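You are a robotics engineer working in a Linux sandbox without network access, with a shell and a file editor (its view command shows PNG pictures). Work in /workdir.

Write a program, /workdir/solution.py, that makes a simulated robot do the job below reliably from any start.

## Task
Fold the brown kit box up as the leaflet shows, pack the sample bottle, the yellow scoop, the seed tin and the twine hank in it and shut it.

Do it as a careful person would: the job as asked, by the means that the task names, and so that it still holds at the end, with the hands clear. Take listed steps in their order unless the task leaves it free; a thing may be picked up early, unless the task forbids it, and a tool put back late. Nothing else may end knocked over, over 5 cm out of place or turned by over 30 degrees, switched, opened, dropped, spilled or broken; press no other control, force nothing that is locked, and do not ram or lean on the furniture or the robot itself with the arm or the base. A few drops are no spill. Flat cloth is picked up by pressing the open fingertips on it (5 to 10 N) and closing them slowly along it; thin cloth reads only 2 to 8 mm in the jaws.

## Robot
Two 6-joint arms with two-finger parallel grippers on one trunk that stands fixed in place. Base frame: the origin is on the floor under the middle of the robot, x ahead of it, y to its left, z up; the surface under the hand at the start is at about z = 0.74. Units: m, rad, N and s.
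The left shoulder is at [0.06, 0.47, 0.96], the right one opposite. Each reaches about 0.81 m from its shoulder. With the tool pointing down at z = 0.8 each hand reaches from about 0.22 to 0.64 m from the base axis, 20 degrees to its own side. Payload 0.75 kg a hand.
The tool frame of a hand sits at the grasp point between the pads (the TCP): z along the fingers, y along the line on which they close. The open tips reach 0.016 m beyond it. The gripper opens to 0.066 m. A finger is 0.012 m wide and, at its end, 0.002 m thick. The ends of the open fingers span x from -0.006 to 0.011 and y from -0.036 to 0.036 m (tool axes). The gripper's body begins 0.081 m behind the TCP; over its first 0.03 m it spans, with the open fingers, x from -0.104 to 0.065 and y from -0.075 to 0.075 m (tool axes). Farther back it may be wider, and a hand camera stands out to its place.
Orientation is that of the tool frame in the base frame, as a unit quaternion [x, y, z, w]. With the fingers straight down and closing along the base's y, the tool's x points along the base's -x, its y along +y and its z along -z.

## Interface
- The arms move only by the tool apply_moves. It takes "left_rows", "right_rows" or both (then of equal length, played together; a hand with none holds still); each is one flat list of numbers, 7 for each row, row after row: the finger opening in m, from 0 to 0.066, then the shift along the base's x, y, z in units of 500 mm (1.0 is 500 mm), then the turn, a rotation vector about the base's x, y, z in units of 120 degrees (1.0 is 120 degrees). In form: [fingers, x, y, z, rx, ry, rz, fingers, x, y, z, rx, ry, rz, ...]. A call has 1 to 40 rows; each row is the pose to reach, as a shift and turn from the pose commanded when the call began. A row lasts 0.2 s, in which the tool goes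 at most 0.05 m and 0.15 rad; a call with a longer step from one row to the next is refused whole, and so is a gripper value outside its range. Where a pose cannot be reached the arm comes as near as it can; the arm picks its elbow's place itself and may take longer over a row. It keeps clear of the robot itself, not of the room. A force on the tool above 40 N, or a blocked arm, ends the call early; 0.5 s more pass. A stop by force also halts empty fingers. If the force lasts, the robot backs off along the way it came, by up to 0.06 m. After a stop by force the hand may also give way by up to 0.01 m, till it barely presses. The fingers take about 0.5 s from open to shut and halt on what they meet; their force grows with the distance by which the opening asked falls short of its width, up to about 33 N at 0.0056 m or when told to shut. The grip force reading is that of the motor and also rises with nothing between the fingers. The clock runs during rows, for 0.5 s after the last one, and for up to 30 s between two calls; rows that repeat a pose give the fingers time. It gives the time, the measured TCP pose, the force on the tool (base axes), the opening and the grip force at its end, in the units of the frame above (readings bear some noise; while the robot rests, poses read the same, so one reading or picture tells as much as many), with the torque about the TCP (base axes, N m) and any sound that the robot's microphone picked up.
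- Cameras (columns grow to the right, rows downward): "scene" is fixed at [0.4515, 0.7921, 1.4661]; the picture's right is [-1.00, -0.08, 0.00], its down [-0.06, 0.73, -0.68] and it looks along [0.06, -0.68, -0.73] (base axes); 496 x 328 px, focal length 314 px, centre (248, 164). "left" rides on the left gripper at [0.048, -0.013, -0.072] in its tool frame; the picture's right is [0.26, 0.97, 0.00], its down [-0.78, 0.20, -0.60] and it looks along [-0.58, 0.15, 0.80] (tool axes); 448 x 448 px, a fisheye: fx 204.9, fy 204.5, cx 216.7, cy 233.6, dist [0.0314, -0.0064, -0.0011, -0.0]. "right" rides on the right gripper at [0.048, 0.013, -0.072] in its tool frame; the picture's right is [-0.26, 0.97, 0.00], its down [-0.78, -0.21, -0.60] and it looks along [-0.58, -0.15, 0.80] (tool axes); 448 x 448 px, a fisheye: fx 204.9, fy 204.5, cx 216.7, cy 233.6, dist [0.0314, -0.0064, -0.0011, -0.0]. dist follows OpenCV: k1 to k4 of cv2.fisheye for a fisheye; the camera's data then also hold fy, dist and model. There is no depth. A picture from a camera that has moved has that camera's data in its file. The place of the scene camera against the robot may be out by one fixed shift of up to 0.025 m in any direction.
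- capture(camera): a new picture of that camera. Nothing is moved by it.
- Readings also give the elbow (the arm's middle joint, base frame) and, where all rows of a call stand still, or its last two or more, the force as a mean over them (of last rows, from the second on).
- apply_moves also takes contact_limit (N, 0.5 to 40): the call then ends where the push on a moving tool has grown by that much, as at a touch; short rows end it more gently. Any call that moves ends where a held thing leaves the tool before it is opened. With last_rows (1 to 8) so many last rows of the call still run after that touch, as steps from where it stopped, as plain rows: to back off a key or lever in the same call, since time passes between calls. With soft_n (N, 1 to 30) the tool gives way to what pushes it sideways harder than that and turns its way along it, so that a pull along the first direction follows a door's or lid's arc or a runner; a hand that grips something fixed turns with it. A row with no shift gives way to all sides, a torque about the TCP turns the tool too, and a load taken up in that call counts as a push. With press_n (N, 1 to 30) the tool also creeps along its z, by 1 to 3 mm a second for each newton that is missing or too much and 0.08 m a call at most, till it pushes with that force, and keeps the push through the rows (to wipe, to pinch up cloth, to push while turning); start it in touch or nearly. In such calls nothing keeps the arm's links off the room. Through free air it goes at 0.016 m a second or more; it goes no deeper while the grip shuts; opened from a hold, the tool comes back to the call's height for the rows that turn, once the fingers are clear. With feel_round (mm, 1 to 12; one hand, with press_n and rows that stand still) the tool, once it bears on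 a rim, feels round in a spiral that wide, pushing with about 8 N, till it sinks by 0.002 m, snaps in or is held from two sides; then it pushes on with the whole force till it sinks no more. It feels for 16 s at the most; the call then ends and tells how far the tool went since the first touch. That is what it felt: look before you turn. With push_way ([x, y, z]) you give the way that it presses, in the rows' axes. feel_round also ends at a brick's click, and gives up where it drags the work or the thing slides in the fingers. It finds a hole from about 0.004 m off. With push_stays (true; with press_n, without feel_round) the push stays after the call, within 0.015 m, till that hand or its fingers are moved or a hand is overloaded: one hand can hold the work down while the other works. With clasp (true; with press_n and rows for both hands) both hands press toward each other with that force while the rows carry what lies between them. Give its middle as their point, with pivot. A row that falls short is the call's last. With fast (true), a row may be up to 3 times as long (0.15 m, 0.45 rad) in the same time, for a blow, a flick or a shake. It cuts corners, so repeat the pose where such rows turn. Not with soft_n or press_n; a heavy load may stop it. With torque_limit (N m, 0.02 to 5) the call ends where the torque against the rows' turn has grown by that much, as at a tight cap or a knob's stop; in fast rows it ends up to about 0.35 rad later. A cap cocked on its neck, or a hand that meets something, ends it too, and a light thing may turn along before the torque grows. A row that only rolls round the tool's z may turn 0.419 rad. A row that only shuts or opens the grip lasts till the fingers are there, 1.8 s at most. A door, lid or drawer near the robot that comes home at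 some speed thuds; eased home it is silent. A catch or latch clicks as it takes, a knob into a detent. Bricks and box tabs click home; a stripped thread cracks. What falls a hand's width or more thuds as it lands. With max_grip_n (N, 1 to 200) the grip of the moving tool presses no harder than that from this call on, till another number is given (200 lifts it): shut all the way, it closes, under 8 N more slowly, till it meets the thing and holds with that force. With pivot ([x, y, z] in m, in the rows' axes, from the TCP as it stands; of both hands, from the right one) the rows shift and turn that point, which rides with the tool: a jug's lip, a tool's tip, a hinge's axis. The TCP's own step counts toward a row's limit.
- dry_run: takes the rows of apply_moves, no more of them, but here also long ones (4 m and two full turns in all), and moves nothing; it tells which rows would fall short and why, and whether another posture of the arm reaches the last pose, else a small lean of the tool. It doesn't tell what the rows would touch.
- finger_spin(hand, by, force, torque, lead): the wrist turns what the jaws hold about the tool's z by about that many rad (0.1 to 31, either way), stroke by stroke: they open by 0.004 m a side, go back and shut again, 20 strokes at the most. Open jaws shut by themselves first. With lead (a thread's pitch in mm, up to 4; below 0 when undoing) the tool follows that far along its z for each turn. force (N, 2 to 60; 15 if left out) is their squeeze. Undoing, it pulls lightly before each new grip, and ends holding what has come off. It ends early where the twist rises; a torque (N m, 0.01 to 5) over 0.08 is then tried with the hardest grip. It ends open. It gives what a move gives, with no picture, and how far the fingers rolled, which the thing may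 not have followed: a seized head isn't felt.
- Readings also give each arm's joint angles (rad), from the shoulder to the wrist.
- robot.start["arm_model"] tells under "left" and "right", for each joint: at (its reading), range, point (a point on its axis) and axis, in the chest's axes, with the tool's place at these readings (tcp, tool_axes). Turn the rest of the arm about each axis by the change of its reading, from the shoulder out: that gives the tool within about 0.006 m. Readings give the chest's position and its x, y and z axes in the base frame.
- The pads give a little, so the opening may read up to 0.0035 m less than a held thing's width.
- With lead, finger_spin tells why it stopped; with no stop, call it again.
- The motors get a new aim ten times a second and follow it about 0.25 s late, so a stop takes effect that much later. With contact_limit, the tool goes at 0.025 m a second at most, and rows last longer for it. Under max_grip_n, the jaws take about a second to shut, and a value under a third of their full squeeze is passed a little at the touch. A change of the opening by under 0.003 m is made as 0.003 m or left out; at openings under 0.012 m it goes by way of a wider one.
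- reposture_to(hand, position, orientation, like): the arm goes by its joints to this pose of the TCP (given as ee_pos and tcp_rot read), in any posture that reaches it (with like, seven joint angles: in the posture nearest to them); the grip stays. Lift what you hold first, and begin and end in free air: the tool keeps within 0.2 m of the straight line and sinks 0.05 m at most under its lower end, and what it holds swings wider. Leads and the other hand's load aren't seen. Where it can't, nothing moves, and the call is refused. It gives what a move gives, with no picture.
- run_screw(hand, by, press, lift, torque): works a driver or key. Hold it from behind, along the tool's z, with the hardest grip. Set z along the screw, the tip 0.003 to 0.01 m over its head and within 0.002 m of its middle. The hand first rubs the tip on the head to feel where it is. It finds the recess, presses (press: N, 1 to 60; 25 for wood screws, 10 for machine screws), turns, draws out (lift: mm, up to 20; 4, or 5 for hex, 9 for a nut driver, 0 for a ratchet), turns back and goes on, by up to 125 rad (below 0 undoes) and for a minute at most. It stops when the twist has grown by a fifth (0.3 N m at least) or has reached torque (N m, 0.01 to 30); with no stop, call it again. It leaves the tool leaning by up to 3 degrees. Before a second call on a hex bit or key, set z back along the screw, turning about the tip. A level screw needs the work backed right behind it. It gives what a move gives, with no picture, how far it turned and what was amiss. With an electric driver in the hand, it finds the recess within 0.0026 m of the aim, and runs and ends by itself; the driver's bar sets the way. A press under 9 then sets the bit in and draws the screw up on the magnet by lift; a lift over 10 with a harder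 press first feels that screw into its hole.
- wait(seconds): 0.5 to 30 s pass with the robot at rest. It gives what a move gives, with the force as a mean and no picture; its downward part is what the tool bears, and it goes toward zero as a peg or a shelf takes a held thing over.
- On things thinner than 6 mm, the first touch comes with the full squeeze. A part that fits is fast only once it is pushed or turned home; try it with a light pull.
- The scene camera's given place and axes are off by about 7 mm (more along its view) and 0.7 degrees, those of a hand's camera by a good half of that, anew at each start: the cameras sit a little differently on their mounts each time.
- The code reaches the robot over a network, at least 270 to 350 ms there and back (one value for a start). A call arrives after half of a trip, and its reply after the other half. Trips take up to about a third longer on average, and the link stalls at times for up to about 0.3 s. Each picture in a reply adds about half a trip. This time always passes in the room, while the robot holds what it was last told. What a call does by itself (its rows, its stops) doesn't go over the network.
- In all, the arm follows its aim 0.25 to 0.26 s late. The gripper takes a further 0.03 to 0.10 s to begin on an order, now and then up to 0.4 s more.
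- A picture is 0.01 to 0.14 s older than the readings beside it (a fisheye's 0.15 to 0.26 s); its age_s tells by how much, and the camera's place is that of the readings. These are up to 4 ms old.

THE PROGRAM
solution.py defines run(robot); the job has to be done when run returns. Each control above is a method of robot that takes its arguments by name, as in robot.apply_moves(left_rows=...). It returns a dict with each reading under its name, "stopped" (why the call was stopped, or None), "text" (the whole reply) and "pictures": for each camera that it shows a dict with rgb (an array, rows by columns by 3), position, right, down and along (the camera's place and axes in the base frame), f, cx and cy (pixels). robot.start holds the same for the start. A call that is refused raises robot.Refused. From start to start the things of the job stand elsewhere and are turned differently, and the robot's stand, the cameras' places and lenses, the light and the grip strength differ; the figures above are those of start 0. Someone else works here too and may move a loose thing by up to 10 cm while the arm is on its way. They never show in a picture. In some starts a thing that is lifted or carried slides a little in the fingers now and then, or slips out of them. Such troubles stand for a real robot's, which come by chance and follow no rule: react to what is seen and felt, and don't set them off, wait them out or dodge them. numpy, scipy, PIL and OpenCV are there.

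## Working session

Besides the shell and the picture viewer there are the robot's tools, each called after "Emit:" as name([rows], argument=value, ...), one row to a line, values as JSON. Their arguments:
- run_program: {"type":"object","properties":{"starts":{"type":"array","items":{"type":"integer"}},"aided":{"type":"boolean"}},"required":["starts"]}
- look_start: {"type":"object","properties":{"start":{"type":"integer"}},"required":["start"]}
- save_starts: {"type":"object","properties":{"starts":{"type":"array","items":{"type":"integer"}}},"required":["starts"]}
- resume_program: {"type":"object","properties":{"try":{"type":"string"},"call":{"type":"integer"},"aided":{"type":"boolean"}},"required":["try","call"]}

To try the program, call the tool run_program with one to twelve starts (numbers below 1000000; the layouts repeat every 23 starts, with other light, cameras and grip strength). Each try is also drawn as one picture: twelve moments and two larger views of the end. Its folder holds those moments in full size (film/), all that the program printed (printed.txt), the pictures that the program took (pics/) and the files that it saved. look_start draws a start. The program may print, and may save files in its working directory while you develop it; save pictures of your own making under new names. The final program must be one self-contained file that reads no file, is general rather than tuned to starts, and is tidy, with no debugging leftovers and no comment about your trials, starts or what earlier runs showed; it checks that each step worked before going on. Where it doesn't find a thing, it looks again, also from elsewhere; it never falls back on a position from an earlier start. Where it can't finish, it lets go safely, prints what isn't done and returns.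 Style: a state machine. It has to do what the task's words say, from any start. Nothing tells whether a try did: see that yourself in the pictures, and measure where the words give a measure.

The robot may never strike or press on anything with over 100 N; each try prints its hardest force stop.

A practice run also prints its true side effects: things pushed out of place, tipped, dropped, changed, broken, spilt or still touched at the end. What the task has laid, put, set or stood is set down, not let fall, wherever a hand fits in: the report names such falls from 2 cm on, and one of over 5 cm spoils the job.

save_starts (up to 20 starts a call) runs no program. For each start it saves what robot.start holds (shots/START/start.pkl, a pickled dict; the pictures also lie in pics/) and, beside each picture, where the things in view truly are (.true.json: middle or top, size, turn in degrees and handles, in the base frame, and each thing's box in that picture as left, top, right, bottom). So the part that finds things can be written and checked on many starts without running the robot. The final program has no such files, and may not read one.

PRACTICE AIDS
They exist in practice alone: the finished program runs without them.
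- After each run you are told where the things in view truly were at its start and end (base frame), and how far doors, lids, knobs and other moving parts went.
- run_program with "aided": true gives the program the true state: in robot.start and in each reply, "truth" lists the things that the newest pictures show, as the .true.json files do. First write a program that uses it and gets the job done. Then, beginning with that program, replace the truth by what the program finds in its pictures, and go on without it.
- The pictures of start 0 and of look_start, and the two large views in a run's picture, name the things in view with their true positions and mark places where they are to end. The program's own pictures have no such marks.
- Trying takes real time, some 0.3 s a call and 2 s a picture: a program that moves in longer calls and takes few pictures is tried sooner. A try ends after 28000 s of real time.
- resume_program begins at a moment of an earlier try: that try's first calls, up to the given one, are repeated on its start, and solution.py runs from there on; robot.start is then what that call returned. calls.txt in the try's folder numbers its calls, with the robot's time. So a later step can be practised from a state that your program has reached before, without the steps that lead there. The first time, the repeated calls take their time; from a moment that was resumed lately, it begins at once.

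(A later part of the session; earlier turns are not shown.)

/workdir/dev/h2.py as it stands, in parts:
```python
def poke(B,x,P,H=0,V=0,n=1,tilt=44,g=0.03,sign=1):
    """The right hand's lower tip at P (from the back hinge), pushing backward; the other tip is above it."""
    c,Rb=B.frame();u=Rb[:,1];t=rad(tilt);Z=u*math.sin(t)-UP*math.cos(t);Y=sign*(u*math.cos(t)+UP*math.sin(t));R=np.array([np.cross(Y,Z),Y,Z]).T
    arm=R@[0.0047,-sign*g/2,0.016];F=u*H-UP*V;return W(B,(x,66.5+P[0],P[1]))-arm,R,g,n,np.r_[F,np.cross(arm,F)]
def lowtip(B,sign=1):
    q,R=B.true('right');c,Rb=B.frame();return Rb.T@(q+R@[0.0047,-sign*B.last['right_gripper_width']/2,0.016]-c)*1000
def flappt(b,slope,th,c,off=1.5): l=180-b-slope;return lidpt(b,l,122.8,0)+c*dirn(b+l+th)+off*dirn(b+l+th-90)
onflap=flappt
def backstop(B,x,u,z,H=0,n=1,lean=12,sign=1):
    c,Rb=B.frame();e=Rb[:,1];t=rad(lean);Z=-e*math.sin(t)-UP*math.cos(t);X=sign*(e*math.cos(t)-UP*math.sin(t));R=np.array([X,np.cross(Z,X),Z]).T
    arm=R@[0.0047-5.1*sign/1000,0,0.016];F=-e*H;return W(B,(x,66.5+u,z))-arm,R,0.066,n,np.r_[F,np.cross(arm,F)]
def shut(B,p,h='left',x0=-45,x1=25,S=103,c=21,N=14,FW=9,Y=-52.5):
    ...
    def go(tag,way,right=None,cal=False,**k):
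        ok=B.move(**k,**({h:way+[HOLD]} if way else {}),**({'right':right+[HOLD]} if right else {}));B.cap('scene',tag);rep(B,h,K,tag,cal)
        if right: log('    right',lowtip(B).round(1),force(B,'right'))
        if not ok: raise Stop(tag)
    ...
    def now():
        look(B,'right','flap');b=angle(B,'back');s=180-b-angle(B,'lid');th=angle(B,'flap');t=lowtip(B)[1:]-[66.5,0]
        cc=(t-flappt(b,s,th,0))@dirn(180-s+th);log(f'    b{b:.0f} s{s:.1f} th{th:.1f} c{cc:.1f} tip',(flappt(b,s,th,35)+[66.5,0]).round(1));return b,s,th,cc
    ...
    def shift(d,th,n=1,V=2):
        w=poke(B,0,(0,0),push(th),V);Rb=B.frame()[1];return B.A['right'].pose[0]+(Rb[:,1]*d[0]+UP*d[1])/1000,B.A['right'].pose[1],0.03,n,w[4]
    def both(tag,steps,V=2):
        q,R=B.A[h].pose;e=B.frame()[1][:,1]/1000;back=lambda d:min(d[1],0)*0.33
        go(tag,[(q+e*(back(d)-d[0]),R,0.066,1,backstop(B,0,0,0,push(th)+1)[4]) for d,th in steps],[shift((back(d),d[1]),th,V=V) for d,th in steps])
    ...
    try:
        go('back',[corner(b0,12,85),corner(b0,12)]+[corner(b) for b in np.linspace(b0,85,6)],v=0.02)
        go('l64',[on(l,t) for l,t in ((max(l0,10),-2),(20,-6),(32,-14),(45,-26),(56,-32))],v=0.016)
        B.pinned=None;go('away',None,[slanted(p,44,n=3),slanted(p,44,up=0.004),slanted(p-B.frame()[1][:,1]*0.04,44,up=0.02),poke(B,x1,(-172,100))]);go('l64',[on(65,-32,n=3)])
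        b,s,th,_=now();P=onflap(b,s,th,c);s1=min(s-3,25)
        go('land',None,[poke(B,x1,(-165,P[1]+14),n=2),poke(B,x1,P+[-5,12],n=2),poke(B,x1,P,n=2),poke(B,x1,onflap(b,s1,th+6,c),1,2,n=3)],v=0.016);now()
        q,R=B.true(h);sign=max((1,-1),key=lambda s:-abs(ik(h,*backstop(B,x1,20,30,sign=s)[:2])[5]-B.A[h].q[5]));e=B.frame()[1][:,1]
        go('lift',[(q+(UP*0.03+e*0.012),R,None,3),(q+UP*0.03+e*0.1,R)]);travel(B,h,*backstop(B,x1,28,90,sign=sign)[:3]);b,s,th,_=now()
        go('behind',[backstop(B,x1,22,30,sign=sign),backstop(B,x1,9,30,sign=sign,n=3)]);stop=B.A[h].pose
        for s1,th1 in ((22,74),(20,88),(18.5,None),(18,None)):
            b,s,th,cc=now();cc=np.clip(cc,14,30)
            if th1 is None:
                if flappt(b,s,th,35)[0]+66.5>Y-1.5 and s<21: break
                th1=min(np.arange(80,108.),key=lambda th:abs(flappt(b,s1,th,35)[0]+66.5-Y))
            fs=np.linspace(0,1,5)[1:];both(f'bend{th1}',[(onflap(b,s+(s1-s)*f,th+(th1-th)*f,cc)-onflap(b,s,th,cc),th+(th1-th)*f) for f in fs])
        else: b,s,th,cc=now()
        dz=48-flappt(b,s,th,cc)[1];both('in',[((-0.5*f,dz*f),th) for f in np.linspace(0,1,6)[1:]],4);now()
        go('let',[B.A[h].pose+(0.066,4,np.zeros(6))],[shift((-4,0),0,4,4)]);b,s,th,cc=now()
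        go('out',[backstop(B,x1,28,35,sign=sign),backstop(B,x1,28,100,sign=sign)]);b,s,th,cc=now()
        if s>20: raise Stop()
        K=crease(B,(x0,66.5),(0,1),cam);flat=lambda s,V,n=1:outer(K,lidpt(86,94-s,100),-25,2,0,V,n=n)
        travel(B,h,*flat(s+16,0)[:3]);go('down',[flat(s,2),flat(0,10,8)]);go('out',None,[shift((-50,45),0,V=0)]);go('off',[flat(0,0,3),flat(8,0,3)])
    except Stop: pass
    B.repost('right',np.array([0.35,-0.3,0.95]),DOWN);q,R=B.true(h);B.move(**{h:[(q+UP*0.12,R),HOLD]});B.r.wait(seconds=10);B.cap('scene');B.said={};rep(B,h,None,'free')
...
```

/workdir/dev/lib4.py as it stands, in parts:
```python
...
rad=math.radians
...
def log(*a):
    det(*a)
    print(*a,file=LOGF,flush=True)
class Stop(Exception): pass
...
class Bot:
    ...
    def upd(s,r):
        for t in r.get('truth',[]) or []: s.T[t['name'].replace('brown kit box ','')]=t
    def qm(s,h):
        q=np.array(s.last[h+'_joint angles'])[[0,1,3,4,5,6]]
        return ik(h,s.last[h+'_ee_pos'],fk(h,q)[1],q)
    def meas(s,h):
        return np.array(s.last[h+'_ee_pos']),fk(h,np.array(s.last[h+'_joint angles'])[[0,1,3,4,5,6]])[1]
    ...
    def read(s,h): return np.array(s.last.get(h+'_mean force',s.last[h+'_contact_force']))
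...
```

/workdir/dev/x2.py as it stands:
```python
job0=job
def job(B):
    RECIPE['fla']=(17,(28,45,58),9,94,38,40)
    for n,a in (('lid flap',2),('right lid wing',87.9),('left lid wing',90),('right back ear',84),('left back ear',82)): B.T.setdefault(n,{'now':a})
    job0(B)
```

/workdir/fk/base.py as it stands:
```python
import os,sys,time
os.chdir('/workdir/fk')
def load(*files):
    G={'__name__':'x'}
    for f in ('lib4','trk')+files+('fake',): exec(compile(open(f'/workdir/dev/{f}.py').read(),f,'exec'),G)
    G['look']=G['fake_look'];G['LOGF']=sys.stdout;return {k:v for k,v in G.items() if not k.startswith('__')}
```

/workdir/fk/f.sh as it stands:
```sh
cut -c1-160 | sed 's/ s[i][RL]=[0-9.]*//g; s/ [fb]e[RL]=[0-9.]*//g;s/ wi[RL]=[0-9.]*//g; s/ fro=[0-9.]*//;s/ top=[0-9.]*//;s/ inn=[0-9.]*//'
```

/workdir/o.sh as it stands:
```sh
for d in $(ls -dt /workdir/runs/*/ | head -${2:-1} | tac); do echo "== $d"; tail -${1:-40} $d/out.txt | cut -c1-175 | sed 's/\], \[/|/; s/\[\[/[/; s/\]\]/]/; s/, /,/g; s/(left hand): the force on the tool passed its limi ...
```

```bash
cd /workdir; python - <<'E'
s=open('dev/h2.py').read()
s=s.replace("lean=12,sign=1","lean=28,sign=1").replace("backstop(B,x1,22,30,sign=sign),backstop(B,x1,9,30,sign=sign,n=3)","backstop(B,x1,20,26,sign=sign),backstop(B,x1,6,26,sign=sign,n=3)")
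s=s.replace("dz=48-flappt(b,s,th,cc)[1];both('in',[((-0.5*f,dz*f),th) for f in np.linspace(0,1,6)[1:]],4);now()","s1=min(np.arange(8,18,0.5),key=lambda k:abs(flappt(b,k,th+k-s,cc)[1]-50));both('in',[(flappt(b,s+(s1-s)*f,th+(s1-s)*f,cc)-flappt(b,s,th,cc),th+(s1-s)*f) for f in np.linspace(0,1,6)[1:]],3);now()")
s=s.replace("Y=-52.5","Y=-53.5")
open('dev/h2.py','w').write(s)
E
cd fk; for a in "M=1.3" "M=1.0,mut=0.5" "M=1.6"; do echo "== $a"; python t12.py "$a" | bash f.sh | grep -E "^    b|STOP|free|^off" | tail -n +4; done
```

```text
== M=1.3
    b88 s25.5 th55.9 c22.5 tip [-74.1  81.1]
    b88 s25.4 th56.0 c22.6 tip [-74.   80.8]
    b85 s21.6 th66.4 c22.5 tip [-69.9  66.1]
    b84 s19.9 th82.7 c22.3 tip [-61.4  55.8]
    b84 s18.8 th93.0 c22.6 tip [-56.   50.7]
    b84 s18.1 th93.0 c22.7 tip [-56.2  49.2]
    b85 s12.5 th90.4 c23.0 tip [-58.4  37.2]
    b85 s12.0 th89.3 c23.5 tip [-59.   36.3]
    b85 s11.9 th89.3 c23.5 tip [-59.  36.]
off [[-97.4, 61.2], [-95.6, 60.4]] 9:-0,-0,0 g 2.0 0.0 box 385,187,0 -9 t0 lid=96.0 fla=80.9 
free  8:-0,0,0 g 2.0 0.0 box 385,187,0 -9 t0 bac=86.9 lid=95.4 fla=81.7
== M=1.0,mut=0.5
    b88 s24.4 th55.8 c22.5 tip [-74.7  78.5]
    b88 s24.4 th55.9 c22.7 tip [-74.5  78.4]
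    b83 s21.9 th69.7 c22.4 tip [-66.9  65.3]
    b83 s20.3 th86.8 c22.4 tip [-59.   55.5]
    b84 s19.3 th98.1 c22.9 tip [-52.9  51. ]
    b85 s12.5 th93.4 c23.4 tip [-56.6  36.8]
    b85 s11.5 th89.5 c23.2 tip [-58.9  35.1]
    b85 s11.3 th89.5 c22.9 tip [-58.9  34.7]
off [[-97.4, 61.2], [-95.6, 60.4]] 9:-0,-0,0 g 2.0 0.0 box 384,189,0 -9 t0 lid=95.9 fla=81.0 
free  8:-0,0,0 g 2.0 0.0 box 384,189,0 -9 t0 bac=86.9 lid=95.2 fla=82.1
== M=1.6
    b88 s26.5 th56.0 c22.5 tip [-73.5  83.5]
    b88 s26.5 th56.2 c22.7 tip [-73.3  83.4]
    b90 s21.7 th65.0 c22.8 tip [-73.8  67.2]
    b84 s19.7 th79.8 c22.5 tip [-63.   56.2]
    b84 s18.6 th91.0 c22.7 tip [-57.2  50.7]
    b84 s17.9 th90.7 c22.9 tip [-57.5  49.2]
    b84 s15.8 th89.8 c24.8 tip [-58.5  44.7]
    b84 s15.6 th86.1 c25.4 tip [-60.6  45. ]
    b84 s15.6 th86.0 c25.5 tip [-60.6  45. ]
   STOP top-flap:7 top-fearR:2 top-fearL:2 inner-flap:32 inner-fearR:7 inner-fearL:7 lid-Lf1:38 lid-Rf1:5 flap-Rf-1:2 wingR-bearR:1 wingL-bearL:1 [array([-10., 
free  8:0,1,0 g 2.0 0.0 box 394,72,0 8 t0 bac=46.0 lid=40.7 fla=48.0 w
```

```bash
cd /workdir; python - <<'E'
s=open('dev/h2.py').read()
s=s.replace("((22,74),(20,88),(18.5,None),(18,None))","((22,74),(20.5,88),(19,None),(18.5,None),(18.5,None),(18.5,None))").replace("Y=-53.5","Y=-52.5").replace(">Y-1.5 and",">Y-2.5 and").replace("if s>20: raise Stop()","if s>14.5: raise Stop()")
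open('dev/h2.py','w').write(s)
E
bash mk.sh dev/lib4.py dev/trk.py dev/exp.py dev/f5.py dev/g1.py dev/g3.py dev/g4.py dev/g5.py dev/g6.py dev/g7.py dev/g8.py dev/g9.py dev/h2.py dev/x2.py
cd fk; for a in "M=1.3,c=(0.383,0.232),yaw=-25" "M=1.6"; do echo "== $a"; python t12.py "$a" | bash f.sh | grep -E "^    b|STOP|free|^off|Error" | tail -n +7; done
```

```text
== M=1.3,c=(0.383,0.232),yaw=-25
    b83 s20.5 th81.4 c22.4 tip [-61.9  57.6]
    b84 s19.3 th92.0 c22.7 tip [-56.4  52. ]
    b84 s18.5 th92.5 c22.7 tip [-56.4  50.2]
    b84 s18.8 th97.5 c23.1 tip [-53.3  50. ]
    b85 s11.2 th99.5 c23.7 tip [-52.9  33.5]
    b85 s11.5 th89.7 c23.6 tip [-58.8  35.1]
    b85 s11.4 th89.5 c23.3 tip [-58.9  34.9]
off [[-97.3, 61.2], [-95.5, 60.4]] 9:0,-0,0 g 2.0 0.0 box 371,205,0 -25 t0 bac=87.0 lid=95.9 fla=81.0 
free  8:-0,0,0 g 2.0 0.0 box 371,205,0 -25 t0 bac=86.9 lid=94.8 fla=82.5
== M=1.6
    b84 s20.0 th78.4 c22.3 tip [-63.6  57.4]
    b84 s18.9 th90.4 c22.4 tip [-57.5  51.5]
    b84 s18.4 th91.5 c22.8 tip [-57.   50.2]
    b84 s18.8 th93.6 c23.5 tip [-55.6  50.6]
    b84 s18.7 th101.9 c24.3 tip [-50.7  49.2]
    b85 s12.6 th100.8 c25.0 tip [-52.1  36.4]
    b85 s11.6 th93.2 c24.1 tip [-56.6  34.8]
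    b85 s11.5 th91.8 c23.8 tip [-57.4  34.8]
off [[-97.4, 61.2], [-95.6, 60.4]] 9:-0,-0,0 g 2.0 0.0 box 386,181,0 -9 t0 bac=87.0 lid=95.9 fla=81.0 
free  8:-0,0,0 g 2.0 0.0 box 386,181,0 -9 t0 bac=86.8 lid=94.5 fla=82.8
```

Emit:
resume_program(try="056_start0", call=436, aided=true)

```text
start 0: the program ran to its end; ended at 964 s after 91 calls; force stops 0; side effects: kit lid is still touched; kit roll is still touched; picture: runs/064_start0/film.png
truly, at the start (base frame, m): brown kit box middle [0.47, 0.252, 0.741], turned -11.0 degrees; sample bottle middle [0.573, -0.021, 0.759], turned -90.0 degrees; brown kit box inside top [0.47, 0.254, 0.743], turned -11.0 degrees; yellow scoop middle [0.574, -0.127, 0.759], turned -90.0 degrees; seed tin middle [0.488, -0.013, 0.759], turned -90.0 degrees; twine hank middle [0.489, -0.123, 0.759], turned -90.0 degrees; brown kit box left front ear middle [0.332, 0.187, 0.741], turned to -0.0 degrees (shut 90.0, open 0.0); brown kit box left side middle [0.349, 0.276, 0.741], turned to 0.0 degrees (shut 90.0, open 0.0); brown kit box wall top middle [0.448, 0.141, 0.741], turned to -0.0 degrees (shut 90.0, open 0.0); brown kit box inner wall middle [0.444, 0.117, 0.741], turned to -0.0 degrees (shut 90.0, open 0.0); brown kit box front wall middle [0.453, 0.166, 0.741], turned to -0.0 degrees (shut 90.0, open 0.0); goods board middle [0.528, -0.068, 0.748], turned -90.0 degrees; brown kit box left back ear middle [0.366, 0.362, 0.741], turned to 0.0 degrees (shut 90.0, open 0.0); brown kit box back wall middle [0.487, 0.339, 0.741], turned to -0.0 degrees (shut 90.0, open 0.0); brown kit box right front ear middle [0.574, 0.14, 0.741], turned to -0.0 degrees (shut 90.0, open 0.0); brown kit box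 right side middle [0.591, 0.229, 0.741], turned to 0.0 degrees (shut 90.0, open 0.0)
truly, at the end (base frame, m): sample bottle middle [0.573, -0.021, 0.759], turned -90.0 degrees; brown kit box inside top [0.369, 0.207, 0.743], turned -23.0 degrees; yellow scoop middle [0.574, -0.127, 0.759], turned -90.0 degrees; seed tin middle [0.488, -0.013, 0.759], turned -90.0 degrees; twine hank middle [0.489, -0.123, 0.759], turned -90.0 degrees; brown kit box wall top middle [0.343, 0.147, 0.785], turned to 85.2 degrees (shut 90.0, open 0.0); brown kit box lid middle [0.371, 0.212, 0.781], turned to 95.8 degrees (shut 90.0, open 0.0); brown kit box inner wall middle [0.345, 0.151, 0.764], turned to 93.9 degrees (shut 90.0, open 0.0); brown kit box front wall middle [0.342, 0.144, 0.763], turned to 89.3 degrees (shut 90.0, open 0.0); brown kit box lid flap middle [0.347, 0.155, 0.761], turned to 83.7 degrees (shut 90.0, open 0.0); brown kit box left front ear middle [0.275, 0.177, 0.763], turned to 89.5 degrees (shut 90.0, open 0.0); brown kit box left lid wing middle [0.281, 0.249, 0.765], turned to 88.9 degrees (shut 90.0, open 0.0); brown kit box left side middle [0.275, 0.246, 0.763], turned to 89.7 degrees (shut 90.0, open 0.0); brown kit box left back ear middle [0.323, 0.294, 0.763], turned to 89.5 degrees (shut 90.0, open 0.0); brown kit box back wall middle [0.395, 0.268, 0.763], turned to 87.3 degrees (shut 90.0, open 0.0); brown kit box right side middle [0.462, 0.165, 0.763], turned to 89.7 degrees (shut 90.0, open 0.0)
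truly, parts that move: brown kit box left front ear turns from 90 (shut) to 0 (open) degrees: -0 at the start, -0 to 90.1 on the way, 89.5 at the end; brown kit box left side turns from 90 (shut) to 0 (open) degrees: 0 at the start, 0 to 89.7 on the way, 89.7 at the end; brown kit box wall top turns from 90 (shut) to 0 (open) degrees: -0 at the start, -0 to 85.2 on the way, 85.2 at the end; brown kit box inner wall turns from 90 (shut) to 0 (open) degrees: -0 at the start, -0 to 94 on the way, 93.9 at the end; brown kit box front wall turns from 90 (shut) to 0 (open) degrees: -0 at the start, -0 to 90.7 on the way, 89.3 at the end; brown kit box left back ear turns from 90 (shut) to 0 (open) degrees: 0 at the start, 0 to 90 on the way, 89.5 at the end; brown kit box back wall turns from 90 (shut) to 0 (open) degrees: -0 at the start, -0.6 to 90.6 on the way, 87.3 at the end; brown kit box right front ear turns from 90 (shut) to 0 (open) degrees: -0 at the start, -0 to 90.2 on the way, 90.1 at the end
```

```bash
cd /workdir; bash o.sh 70 | bash fk/f.sh | grep -v "^    right"
```

```text
== /workdir/runs/064_start0/
pin (194,0.8049792531120332) [ 0. -0.  2.] 22:-1,-4,23 r0.71
flap psi70 r0.45 2 B>46 19 Z>97 = 50 in 29s
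up (2.0,16.5) [2.9,179.0|4.3,180.4] 8:4,3,1 g 2.0 16.7 box 380,232,1 -23 t0 bac=73.9 lid=14.1 fla=48.7 
free [118.9,157.6|148.9,156.5] 8:-0,2,0 g 30.0 0.0 box 380,232,0 -24 t0 bac=31.8 lid=3.0 fla=50.5 (155,0.85)
cam (-1,0)
back [-58.8,149.6|7.2,149.2] 7:1,4,-2 g 66.0 0.0 box 380,232,1 -24 t0 lid=10.2 
l64 [-137.0,140.8|-81.0,105.9] 3:2,1,1 g 66.0 0.1 box 380,232,1 -24 t0 bac=90.6 lid=51.4 
away [-137.2,140.8|-81.1,105.9] 1:1,1,-0 g 66.0 0.0 box 380,232,0 -24 t0 lid=51.3 
l64 [-146.5,127.5|-90.7,92.3] 2:-0,0,1 g 66.0 0.0 box 380,230,0 -23 t0 lid=60.3 
    b91 s29.1 th50.5 c57.1 tip [-74.4  93. ]
land [-146.5,127.5|-90.7,92.3] 1:-0,-0,-0 g 66.0 0.1 box 380,231,0 -23 t0 bac=90.5 lid=65.8 fla=55.0 
    b90 s23.7 th55.0 c21.8 tip [-77.   77.2]
lift [-46.0,158.0|9.8,122.8] 12:1,-1,-1 g 66.0 0.1 box 380,231,0 -23 t0 bac=90.4 
    b90 s23.8 th55.0 c22.1 tip [-76.9  77.4]
behind [9.4,26.2|10.3,26.5] 14:-0,1,1 g 66.0 0.1 box 380,231,0 -23 t0  
    b90 s23.8 th55.0 c22.4 tip [-76.9  77.4]
bend74 [-4.6,25.7|-3.9,25.7] 6:3,2,1 g 66.0 0.0 box 380,231,0 -23 t0 bac=89.8 lid=66.4 fla=76.3 
    b90 s23.8 th76.3 c22.9 tip [-68.2  67.4]
bend88 [-14.6,25.3|-14.1,25.0] 7:3,8,-1 g 66.0 0.0 box 380,231,0 -23 t0 bac=85.7 lid=70.2 fla=98.4 
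    b86 s24.1 th98.4 c26.9 tip [-53.3  61.4]
bend101.0 [-21.0,25.8|-20.7,25.4] 6:4,2,-1 g 66.0 0.0 box 369,206,0 -23 t0 bac=84.2 lid=72.9 fla=112.4 
    b84 s22.9 th112.4 c26.9 tip [-44.1  57.3]
bend100.0 [-20.6,26.7|-20.5,26.9] 3:3,-3,1 g 66.0 0.0 box 369,206,0 -24 t0 bac=84.6 lid=74.9 fla=111.1 
    b85 s20.5 th111.1 c26.4 tip [-45.6  52.5]
in [-20.4,26.8|-20.3,26.7] 6:3,-4,1 g 66.0 0.0 box 370,207,0 -24 t0 bac=85.9 lid=82.9 fla=104.3 
    b86 s11.2 th104.3 c22.7 tip [-50.5  33.4]
let [-3.6,25.2|-2.6,25.2] 2:-0,-0,-0 g 66.0 0.0 box 370,207,5 -24 t4 bac=86.0 lid=83.9 fla=96.4 
    b86 s10.1 th96.4 c20.0 tip [-55.1  31.3]
out [0.8,115.1|2.3,115.4] 8:-1,2,1 g 66.0 0.1 box 370,207,5 -24 t4 lid=83.8 fla=96.3 
    b86 s10.2 th96.3 c20.2 tip [-55.2  31.5]
down [-92.3,34.2|-90.7,33.5] 5:-1,-2,3 g 1.8 0.0 box 370,207,5 -24 t4 bac=87.3 lid=95.8 fla=83.7 
   ok=B.move(**k,**({h:way+[HOLD]} if way else {}),**({'right':right+[HOLD]} if right else {}));B.cap('scene',tag);rep(B,h,K,tag,cal)
  File "solution.py",line 99,in move
    if q is None or (q>HI).any() or (q<LO).any() or abs(q[4])<0.2: raise RuntimeError(f'unreachable {h} {p} {q}')
                                                                   ^^^^^^^^^^^^^^^^^^^^^^^^^^^^^^^^^^^^^^^^^^^^^^
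RuntimeError: unreachable right [0.3529 0.0934 0.8411] [1.0904 0.7196 1.4355 0.2638 0.1816 1.2187]

12:24:58
```

View /workdir/runs/064_start0/film.png

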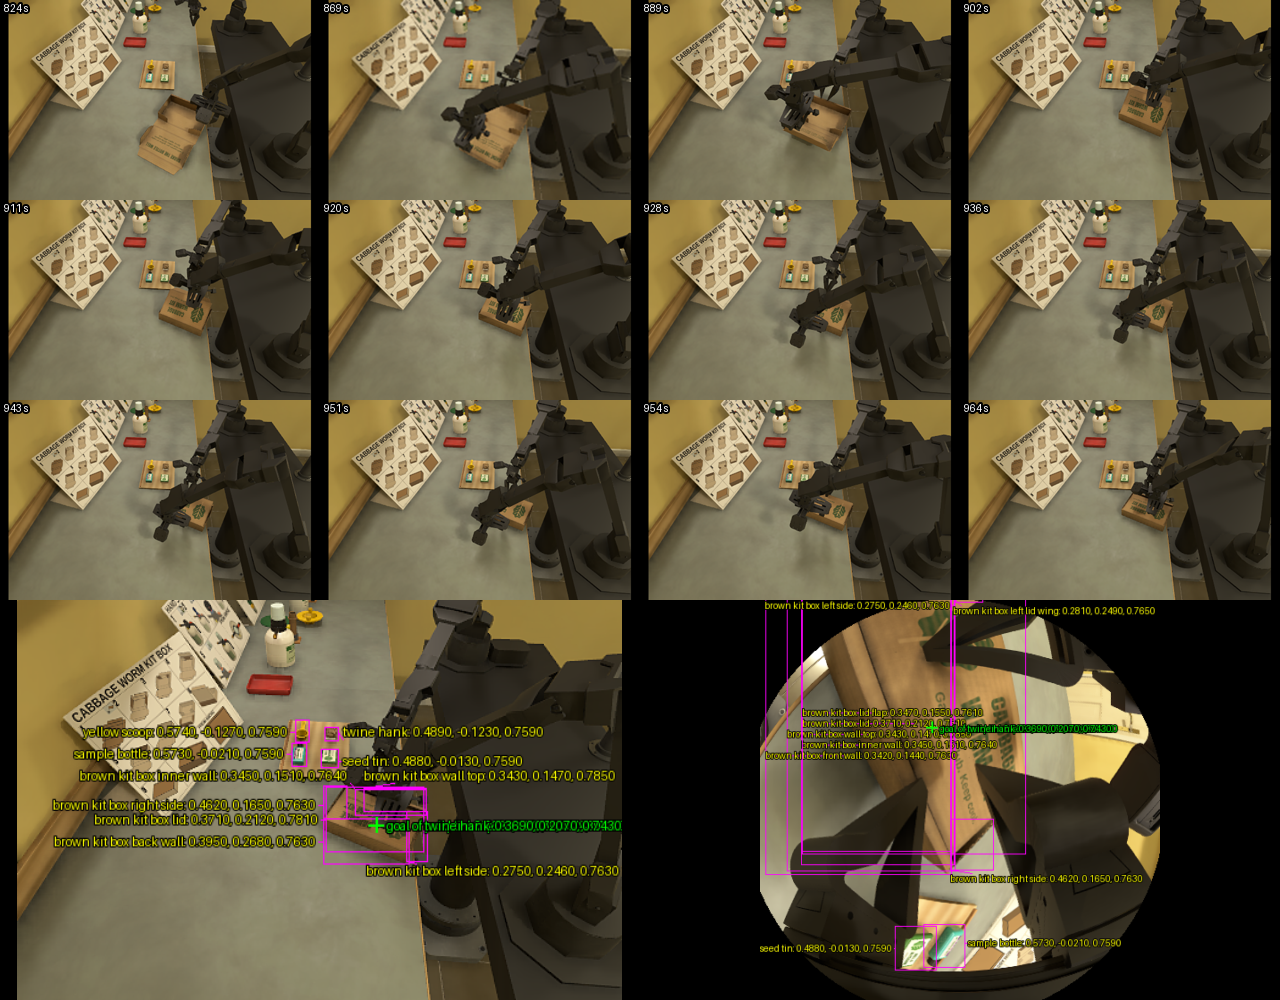

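```bash
cd /workdir; python - <<'E'
s=open('dev/h2.py').read()
s=s.replace("go('out',None,[shift((-50,45),0,V=0)])","go('out',None,[poke(B,x1,lowtip(B)[1:]-[66.5+45,-40],tilt=36)])")
open('dev/h2.py','w').write(s)
s=open('dev/lib4.py').read()
s=s.replace("""s.T[t['name'].replace('brown kit box ','')]=t
""","""s.T[t['name'].replace('brown kit box ','')]=t
        names=[t['name'] for t in r.get('truth',[]) or []]
        if 'brown kit box' not in names and 'brown kit box inside top' in names:
            t=s.T['inside top'];y=rad(t['yaw']);s.T['brown kit box']=dict(centre=[t['centre'][0]+0.0015*math.sin(y),t['centre'][1]-0.0015*math.cos(y),t['centre'][2]-0.0015],yaw=t['yaw'],tilt=t.get('tilt',0))
""")
open('dev/lib4.py','w').write(s)
E
bash mk.sh dev/lib4.py dev/trk.py dev/exp.py dev/f5.py dev/g1.py dev/g3.py dev/g4.py dev/g5.py dev/g6.py dev/g7.py dev/g8.py dev/g9.py dev/h2.py dev/x2.py
python - <<'E'
import pickle
L=pickle.load(open('/workdir/runs/064_start0/log.pkl','rb'))
for l in L[-22:]:
    n=[t['name'].replace('brown kit box','') for t in l['truth'] if t['name'] in('brown kit box','brown kit box inside top')]
    print(l['cam'],l['tag'],n,end='; ')
print([t for t in L[-2]['truth'] if 'inside' in t['name']])
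E
```

```text
left bend74 []; right flap []; scene bend88 []; left bend88 []; right flap ['']; scene bend101.0 ['']; left bend101.0 ['']; right flap ['']; scene bend100.0 ['']; left bend100.0 ['']; right flap ['']; scene in ['']; left in ['']; right flap ['']; scene let ['']; left let ['']; right flap []; scene out []; left out []; right flap []; scene down []; left down []; []
```

Emit:
resume_program(try="056_start0", call=436, aided=true)

```text
start 0: the program ran to its end; ended at 987 s after 102 calls; force stops 0; side effects: none; picture: runs/065_start0/film.png
truly, at the start (base frame, m): brown kit box middle [0.47, 0.252, 0.741], turned -11.0 degrees; sample bottle middle [0.573, -0.021, 0.759], turned -90.0 degrees; brown kit box inside top [0.47, 0.254, 0.743], turned -11.0 degrees; yellow scoop middle [0.574, -0.127, 0.759], turned -90.0 degrees; seed tin middle [0.488, -0.013, 0.759], turned -90.0 degrees; twine hank middle [0.489, -0.123, 0.759], turned -90.0 degrees; brown kit box left front ear middle [0.332, 0.187, 0.741], turned to -0.0 degrees (shut 90.0, open 0.0); brown kit box left side middle [0.349, 0.276, 0.741], turned to 0.0 degrees (shut 90.0, open 0.0); brown kit box wall top middle [0.448, 0.141, 0.741], turned to -0.0 degrees (shut 90.0, open 0.0); brown kit box inner wall middle [0.444, 0.117, 0.741], turned to -0.0 degrees (shut 90.0, open 0.0); brown kit box front wall middle [0.453, 0.166, 0.741], turned to -0.0 degrees (shut 90.0, open 0.0); goods board middle [0.528, -0.068, 0.748], turned -90.0 degrees; brown kit box left back ear middle [0.366, 0.362, 0.741], turned to 0.0 degrees (shut 90.0, open 0.0); brown kit box back wall middle [0.487, 0.339, 0.741], turned to -0.0 degrees (shut 90.0, open 0.0); brown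 kit box right front ear middle [0.574, 0.14, 0.741], turned to -0.0 degrees (shut 90.0, open 0.0); brown kit box right side middle [0.591, 0.229, 0.741], turned to 0.0 degrees (shut 90.0, open 0.0)
truly, at the end (base frame, m): brown kit box middle [0.37, 0.195, 0.741], turned -34.0 degrees; sample bottle middle [0.573, -0.021, 0.759], turned -90.0 degrees; brown kit box inside top [0.371, 0.196, 0.743], turned -34.0 degrees; yellow scoop middle [0.574, -0.127, 0.759], turned -90.0 degrees; seed tin middle [0.488, -0.013, 0.759], turned -90.0 degrees; twine hank middle [0.489, -0.123, 0.759], turned -90.0 degrees; brown kit box lid middle [0.374, 0.201, 0.781], turned to 95.8 degrees (shut 90.0, open 0.0); brown kit box wall top middle [0.334, 0.143, 0.785], turned to 85.3 degrees (shut 90.0, open 0.0); brown kit box left lid wing middle [0.292, 0.254, 0.765], turned to 88.9 degrees (shut 90.0, open 0.0); brown kit box inner wall middle [0.336, 0.146, 0.764], turned to 93.7 degrees (shut 90.0, open 0.0); brown kit box left side middle [0.286, 0.252, 0.763], turned to 89.7 degrees (shut 90.0, open 0.0); brown kit box lid flap middle [0.338, 0.149, 0.761], turned to 83.7 degrees (shut 90.0, open 0.0); brown kit box front wall middle [0.332, 0.14, 0.763], turned to 89.3 degrees (shut 90.0, open 0.0); brown kit box back wall middle [0.408, 0.251, 0.763], turned to 87.2 degrees (shut 90.0, open 0.0); brown kit box right lid wing middle [0.453, 0.144, 0.765], turned to 87.7 degrees (shut 90.0, open 0.0); brown kit box right side middle [0.453, 0.137, 0.763], turned to 89.7 degrees (shut 90.0, open 0.0)
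truly, parts that move: brown kit box left front ear turns from 90 (shut) to 0 (open) degrees: -0 at the start, -0 to 90.1 on the way, 89.5 at the end; brown kit box left side turns from 90 (shut) to 0 (open) degrees: 0 at the start, 0 to 89.7 on the way, 89.7 at the end; brown kit box wall top turns from 90 (shut) to 0 (open) degrees: -0 at the start, -0 to 85.4 on the way, 85.3 at the end; brown kit box inner wall turns from 90 (shut) to 0 (open) degrees: -0 at the start, -0 to 94 on the way, 93.7 at the end; brown kit box front wall turns from 90 (shut) to 0 (open) degrees: -0 at the start, -0 to 90.7 on the way, 89.3 at the end; brown kit box left back ear turns from 90 (shut) to 0 (open) degrees: 0 at the start, 0 to 90 on the way, 89.4 at the end; brown kit box back wall turns from 90 (shut) to 0 (open) degrees: -0 at the start, -0.3 to 90.6 on the way, 87.2 at the end; brown kit box right front ear turns from 90 (shut) to 0 (open) degrees: -0 at the start, -0 to 90.7 on the way, 90.4 at the end
```

```bash
cd /workdir; bash o.sh 44 | bash fk/f.sh | grep -v "^    right"; grep -i "heard" runs/065_start0/det.txt
```

```text
== /workdir/runs/065_start0/
pin (193,0.7877551020408163) [-0. -0.  2.] 23:0,-0,24 r0.71
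flap psi70 r0.45 2 B>45 18 Z>95 = 49 in 28s
up (2.0,17.1) [2.5,178.9|4.0,180.3] 9:5,2,-1 g 2.0 17.3 box 380,232,1 -24 t0 bac=76.7 lid=11.1 fla=47.1 si
free [120.0,159.2|149.8,157.3] 8:-1,1,-0 g 29.8 0.0 box 380,232,1 -24 t0 bac=33.4 fla=49.7 (157,0.83)
cam (-1,0)
back [-53.7,150.2|12.3,149.8] 3:1,-2,4 g 66.0 0.1 box 380,232,1 -24 t1 lid=7.5 fla=49.6 
l64 [-137.2,140.3|-81.2,105.4] 4:1,5,-2 g 66.0 0.0 box 380,232,1 -24 t0 bac=90.6 lid=51.9 
away [-137.3,140.5|-81.3,105.5] 3:-0,4,-1 g 66.0 0.1 box 380,232,0 -24 t0 lid=51.8 
l64 [-146.7,127.3|-90.9,92.1] 1:0,0,-0 g 66.0 0.1 box 380,230,0 -24 t0 lid=60.7 
    b91 s28.7 th49.6 c57.5 tip [-74.9  92.6]
land [-146.7,127.3|-90.9,92.1] 2:-1,-1,-1 g 66.0 0.1 box 380,231,0 -24 t0 bac=90.5 lid=66.1 fla=53.1 
    b90 s23.4 th53.1 c22.8 tip [-77.7  77.4]
lift [-46.6,157.7|9.3,122.5] 12:1,-0,-1 g 66.0 0.1 box 380,231,0 -24 t0 bac=90.4 
    b90 s23.5 th53.1 c22.5 tip [-77.6  77.7]
behind [8.0,26.5|8.4,26.1] 14:-0,1,2 g 66.0 0.0 box 380,231,0 -24 t0  
    b90 s23.5 th53.1 c22.7 tip [-77.6  77.7]
bend74 [-5.5,25.2|-5.1,25.2] 4:2,6,1 g 66.0 0.0 box 380,231,0 -24 t0 bac=88.2 lid=66.5 fla=79.8 
    b88 s25.3 th79.8 c21.6 tip [-64.7  69.5]
bend88 [-14.7,25.1|-13.8,25.2] 4:4,4,2 g 66.0 0.1 box 373,212,0 -25 t0 bac=83.7 lid=70.9 fla=98.1 
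    b84 s25.4 th98.1 c26.4 tip [-51.5  64.1]
bend99.0 [-21.5,25.0|-20.5,25.3] 4:3,3,1 g 66.0 0.1 box 370,206,0 -25 t0 bac=84.3 lid=73.5 fla=111.6 
    b84 s22.2 th111.6 c26.8 tip [-44.8  55.9]
bend100.0 [-21.5,26.0|-20.2,26.3] 6:0,4,2 g 66.0 0.1 box 371,206,0 -25 t0 bac=84.9 lid=76.6 fla=109.5 
    b85 s18.5 th109.5 c26.5 tip [-47.   48.5]
in [-20.9,26.1|-19.7,26.3] 6:3,-4,1 g 66.0 0.1 box 371,207,0 -25 t0 bac=85.9 lid=82.5 fla=104.6 
    b86 s11.6 th104.6 c23.2 tip [-50.4  34.3]
let [-3.0,24.3|-2.6,24.4] 1:-1,1,1 g 66.0 0.1 box 371,206,5 -25 t3 bac=86.0 lid=83.6 fla=96.8 
    b86 s10.4 th96.8 c20.7 tip [-55.   31.9]
out [0.3,112.9|0.7,112.9] 8:-0,1,0 g 66.0 0.1 box 371,206,5 -25 t3  
    b86 s10.4 th96.8 c20.8 tip [-55.   31.9]
down [-93.4,35.2|-91.3,34.2] 7:0,-2,6 g 2.4 0.0 box 371,206,5 -25 t3 bac=87.5 lid=95.6 fla=84.0 
out [-94.8,35.2|-92.7,34.2] 6:-3,-1,4 g 2.4 0.0 box 371,206,5 -25 t3 bac=87.2 lid=95.9 fla=83.6 
off [-92.4,59.8|-89.8,58.5] 9:0,1,1 g 3.0 0.1 box 371,206,5 -25 t3 lid=95.8 fla=83.7 
free  5:-4,3,-5 g 3.0 0.0 box 370,195,0 -34 t0 bac=87.2 lid=95.8 fla=83.7
12:31:20
```

View /workdir/runs/065_start0/film.png

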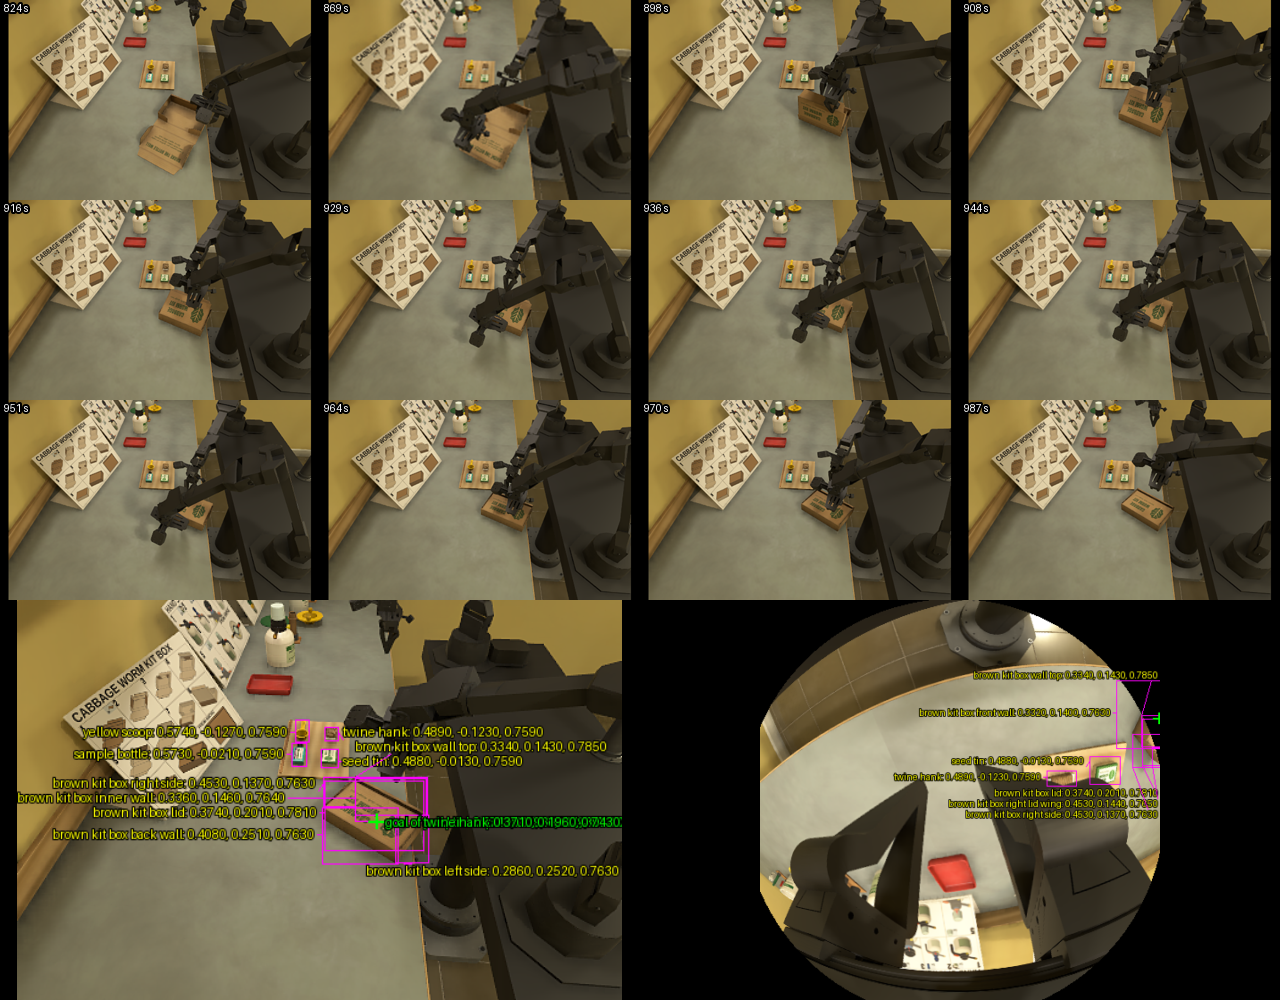

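```bash
cd /workdir; ls fk; for s in 0 3 9; do echo "-- $s"; grep -E "^(inn|fro|fear|roll|box|up|90|115|140|160|180| )" runs/049_start$s/out.txt | cut -c1-210 | tail -22; done
```

```text
a.txt
b.txt
base.py
det.txt
det0.8.txt
det1.0.txt
det1.2.txt
det1.35.txt
f.sh
out.txt
ro.py
ro2.py
t1.py
t10.py
t11.py
t12.py
t2.py
t3.py
t4.py
t5.py
t6.py
t7.py
t8.py
t9.py
-- 0
box 441,346,1 156 t0  199.6
fearR -12>153/158 side 90 (2.2, 16.7) 14:0,-0,1 = box 441,346,1 156 t0 siR=86.9 feR=83.5 in 19s
fearL -26>156/158 side 89 (2.2, 14.1) 17:-1,-5,1 = box 446,344,1 155 t1 fro=1.2 siL=88.6 feL=81.2 in 23s
  ! row 11 (left hand): the force on the tool passed its limit  12
  ! row 13 (left hand): the force on the tool passed its limit  13
inner psi68 r0.44 0 A>38 10 B>61 22 Z>61! 22 Z>87! 50 Z>156 = 79 in 82s
box 449,342,1 154 t0 top=31.4 inn=47.7 siR=86.7 feR=83.4 feL=83.1
front psi73 r0.42 0 A>40 12 Z>76 = 34 in 33s
roll box 446,343,1 155 t0 fro=34.0 top=32.1 inn=47.8 siR=84.9 feR=83.5 beR=-12.7 siL=86.6 feL=84.2 beL=-26.5
up H7 V2 [[-65.2, 36.4], [0.8, 36.1]] 19:10,-0,2 g 66.0 0.2 box 446,343,3 155 t2 fro=90.7 top=32.0 bac=1.8 siR=84.0 feR=92.2 siL=85.7 feL=93.3 
  H5 V3 [[-65.2, 36.7], [0.8, 36.5]] 14:6,2,4 g 66.0 0.6 box 446,343,3 155 t2  
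  H4 V1 [[-43.1, 85.6], [-1.2, 34.5]] 4:11,-10,-1 g 66.0 0.1 box 447,342,9 154 t6 fro=89.6 lid=1.8 feR=90.8 feL=89.9 
90 H1 V5 [[-33.5, 48.9], [3.1, 33.3]] 17:2,-0,1 g 39.8 1.3 box 447,342,2 154 t2 fro=90.0 top=38.6 inn=55.7 feR=91.7 feL=90.7 
  H-1 V3 [[-32.5, 49.5], [4.1, 34.4]] 16:0,-0,1 g 39.6 0.9 box 447,342,2 154 t1 fro=88.2 feR=89.5 feL=89.3 
115 H-2 V7 [[-29.7, 34.3], [5.4, 28.3]] 14:-1,0,4 g 35.6 0.5 box 447,342,0 154 t0 fro=86.8 top=50.4 inn=70.8 feR=89.1 feL=89.2 
  H-2 V5 [[-29.7, 34.1], [5.4, 28.2]] 11:-1,4,2 g 35.6 0.4 box 447,342,0 154 t0 fro=86.7 feL=89.1 
140 H-1 V5 [[-21.0, 23.6], [3.3, 22.1]] 9:3,4,9 g 24.4 4.4 box 447,342,0 154 t0 fro=88.5 top=59.0 inn=88.6 siR=86.5 feR=89.8 siL=86.5 feL=89.8 
  H-1 V3 [[-21.1, 23.7], [3.2, 22.2]] 3:1,4,0 g 24.4 4.1 box 447,342,1 154 t0 top=58.9 feR=90.0 feL=89.9 
160 H-0 V1 [[-14.3, 18.5], [0.9, 18.4]] 8:3,-4,7 g 15.2 3.4 box 447,340,1 154 t0 fro=89.1 top=59.1 inn=108.5 siR=87.8 feR=89.5 siL=87.9 feL=89.5 
  H-1 V1 [[-14.6, 18.5], [0.6, 18.4]] 2:-1,-1,0 g 15.2 2.9 box 447,340,0 154 t0 top=59.0 
180 H-1 V-1 [[-7.7, 17.8], [0.9, 18.1]] 10:-2,2,5 g 8.6 13.5 box 449,340,0 154 t0 fro=90.5 top=62.6 inn=117.0 feR=89.9 feL=89.9 
  H-3 V2 [[-7.5, 17.7], [1.1, 18.0]] 16:-3,-3,10 g 8.6 13.6 box 449,340,1 154 t0 fro=90.4 top=62.7 
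-- 3
 d46 135 [[-44.3, -1.5], [-24.2, 19.3]] 17:4,5,13 g 28.9 0.1 box 389,355,0 -100 t0 siR=134.8 feR=-2.2 beR=-2.2 siL=87.3 
 150 P12 [[-60.7, 0.5], [-32.3, 13.4]] 8:3,-2,8 g 31.2 0.1 box 391,370,0 -100 t0 siR=133.1 feR=-1.4 beR=-1.3 
 157 P17 [[-63.4, 1.2], [-32.6, 11.0]] 13:3,-4,15 g 32.3 2.8 box 391,372,0 -101 t0 siR=136.2 feR=-3.6 beR=-3.6 
 168 P21 [[-62.5, 4.3], [-30.0, 8.3]] 26:5,0,28 g 32.7 4.6 box 391,372,0 -101 t0 siR=140.4 feR=-8.2 beR=-8.4 
box 436,344,1 157 t0  222.0
fearR -0>154/158 side 90 (2.3, 13.4) 13:-2,-0,0 = box 436,344,1 157 t0 siR=80.9 feR=84.8 in 25s
fearL -14>157/158 side 90 (2.3, 13.7) 17:-2,-5,1 = box 441,343,1 156 t1 fro=1.2 feL=80.4 beL=-14.5 in 23s
inner psi69 r0.43 0 A>36 6 B>49 14 B>77 28 Z>153 = 81 in 66s
box 439,343,1 156 t0 top=6.0 inn=75.0 siR=80.8
front psi75 r0.41 0 A>40 12 B>59 23 Z>96 = 50 in 46s
roll box 437,343,1 157 t0 fro=49.7 top=6.3 inn=75.2 siR=78.6 feR=84.8 siL=75.8 feL=85.1 beL=-14.5
up H7 V2 [[-67.1, 34.3], [-1.0, 33.7]] 17:9,1,2 g 66.1 2.8 box 437,343,2 157 t1 fro=93.2 top=6.0 inn=74.5 bac=1.5 siR=77.7 feR=104.9 siL=75.9 feL=102.7 
  H4 V1 [[-67.8, 34.6], [-1.7, 34.2]] 12:4,3,1 g 66.1 2.3 box 437,343,3 157 t2 fro=93.1 bac=1.8 feR=104.3 feL=102.2 
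  H5 V1 [[-43.7, 86.6], [-2.0, 36.2]] 14:4,1,1 g 65.4 0.8 box 437,343,9 157 t5  
90 H2 V5 [[-36.3, 49.5], [0.2, 32.5]] 11:-0,5,2 g 40.3 1.0 box 437,343,2 157 t1 fro=90.2 top=7.1 inn=84.6 feR=90.6 siL=77.0 feL=90.7 
  H1 V3 [[-35.8, 49.4], [0.4, 32.6]] 11:-2,6,-0 g 39.9 1.1 box 437,343,2 157 t1 fro=89.9 inn=84.8 feR=90.2 feL=90.2 
115 H-0 V7 [[-31.0, 44.4], [1.8, 38.1]] 11:-4,10,15 g 33.4 2.1 box 437,343,0 157 t0 fro=89.4 top=7.8 inn=95.5 siR=78.5 feR=89.4 siL=78.4 feL=89.4 
  H-1 V9 [[-30.9, 43.9], [1.9, 37.6]] 8:-6,13,13 g 33.4 1.7 box 437,343,0 157 t0 inn=96.6 siR=78.8 siL=78.8 
140 H-0 V9 [[-28.8, 38.3], [1.1, 36.4]] 25:-5,15,28 g 30.0 11.6 box 437,343,0 157 t0 fro=89.6 top=11.5 inn=107.3 siR=80.7 feR=89.5 siL=80.7 feL=89.5 
  H-1 V13 [[-26.9, 34.6], [1.2, 32.9]] 21:-5,15,25 g 28.1 7.6 box 437,343,0 157 t0 fro=89.5 top=14.5 inn=112.2 siR=82.1 siL=82.1 
  ! row 3 (left hand): the force on the tool passed its limit a 3
160 H-0 V11 [[-17.9, 30.5], [0.3, 30.1]] 4:1,4,2 g 18.2 13.3 box 437,343,1 157 t0 fro=90.5 top=23.5 inn=125.3 siR=85.7 siL=85.7 feL=89.9 
-- 9
 168 P21 [[-52.5, 12.4], [-23.5, 16.7]] 7:3,-4,5 g 29.3 0.8 box 492,349,0 86 t0 siL=145.1 feL=-26.1 beL=-26.4 
box 445,345,1 156 t0  210.1
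fearR -10>156/158 side 90 (2.5, 12.8) 11:-2,1,2 = box 445,345,1 156 t0 siR=86.2 feR=85.4 in 20s
fearL -12>158/158 side 91 (2.3, 13.4) 18:-2,-2,3 = box 451,343,1 155 t1 fro=1.1 feR=85.3 siL=86.9 feL=85.2 in 22s
inner psi68 r0.44 0 A>36 4 B>44 8 B>53! 16 B>66! 24 Z>137 = 74 in 80s
box 451,343,1 155 t0 top=72.8 inn=1.4 siR=86.1 feR=85.4 siL=86.8 feL=85.4
  ! row 2 (left hand): the force on the tool passed its limit a 20
front psi74 r0.42 0 A>41 14 Z>84 = 67 in 30s
roll box 451,343,1 155 t0 fro=40.5 top=73.4 siR=85.9 feR=85.3 beR=-9.6 siL=86.0 feL=85.4 beL=-12.2
up H7 V2 [[-74.8, 37.2], [-8.9, 36.5]] 10:2,4,5 g 65.9 0.1 box 451,343,0 155 t0 fro=50.7 top=127.4 inn=4.3 siR=75.5 feR=146.3 siL=75.9 feL=146.6 
  H10 V3 [[-82.4, 37.6], [-16.5, 36.4]] 6:0,7,5 g 65.9 0.1 box 451,343,0 155 t0 fro=51.8 top=126.7 inn=4.6 siR=75.0 feR=146.5 siL=75.4 feL=146.9 
  H13 V2 [[-60.9, 88.7], [-20.6, 36.8]] 9:7,-5,1 g 65.7 0.1 box 451,343,0 155 t0 fro=46.4 top=126.8 inn=5.1 feR=137.7 siL=72.1 feL=138.0 
90 H10 V6 [[-60.7, 37.8], [-22.1, 27.5]] 15:-1,0,-1 g 39.9 0.1 box 451,343,1 155 t0 fro=31.9 top=73.7 inn=1.3 feR=85.4 feL=85.5 
  H13 V2 [[-66.2, 40.5], [-27.6, 30.4]] 9:-4,10,-3 g 39.9 0.0 box 451,343,1 155 t0 top=73.6 feL=85.4 
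115 H12 V6 [[-63.9, 22.9], [-24.0, 22.0]] 14:-1,1,1 g 39.9 0.0 box 451,343,0 155 t0  
  H15 V2 [[-69.2, 27.7], [-29.3, 26.9]] 12:-0,3,-0 g 39.9 0.0 box 451,343,0 155 t0  
140 H16 V2 [[-61.8, 15.8], [-33.8, 18.4]] 6:0,1,0 g 28.1 0.1 box 451,343,1 155 t0  
  H19 V-1 [[-66.7, 15.5], [-38.7, 18.1]] 4:-1,7,-3 g 28.1 0.1 box 451,343,1 155 t0  
160 H20 V-3 [[-57.2, 16.3], [-41.7, 18.0]] 6:-1,0,-1 g 15.6 0.0 box 451,343,1 155 t0  
  H23 V-3 [[-61.2, 15.6], [-45.7, 17.3]] 5:1,-1,-0 g 15.6 0.2 box 451,343,1 155 t0  
180 H23 V-5 [[-50.7, 15.9], [-50.7, 15.9]] 11:0,-1,-0 g 0.0 22.5 box 451,343,1 155 t0  
  H26 V-4 [[-54.0, 13.1], [-54.0, 13.1]] 9:2,-4,1 g 0.0 22.7 box 451,343,1 155 t0  
```

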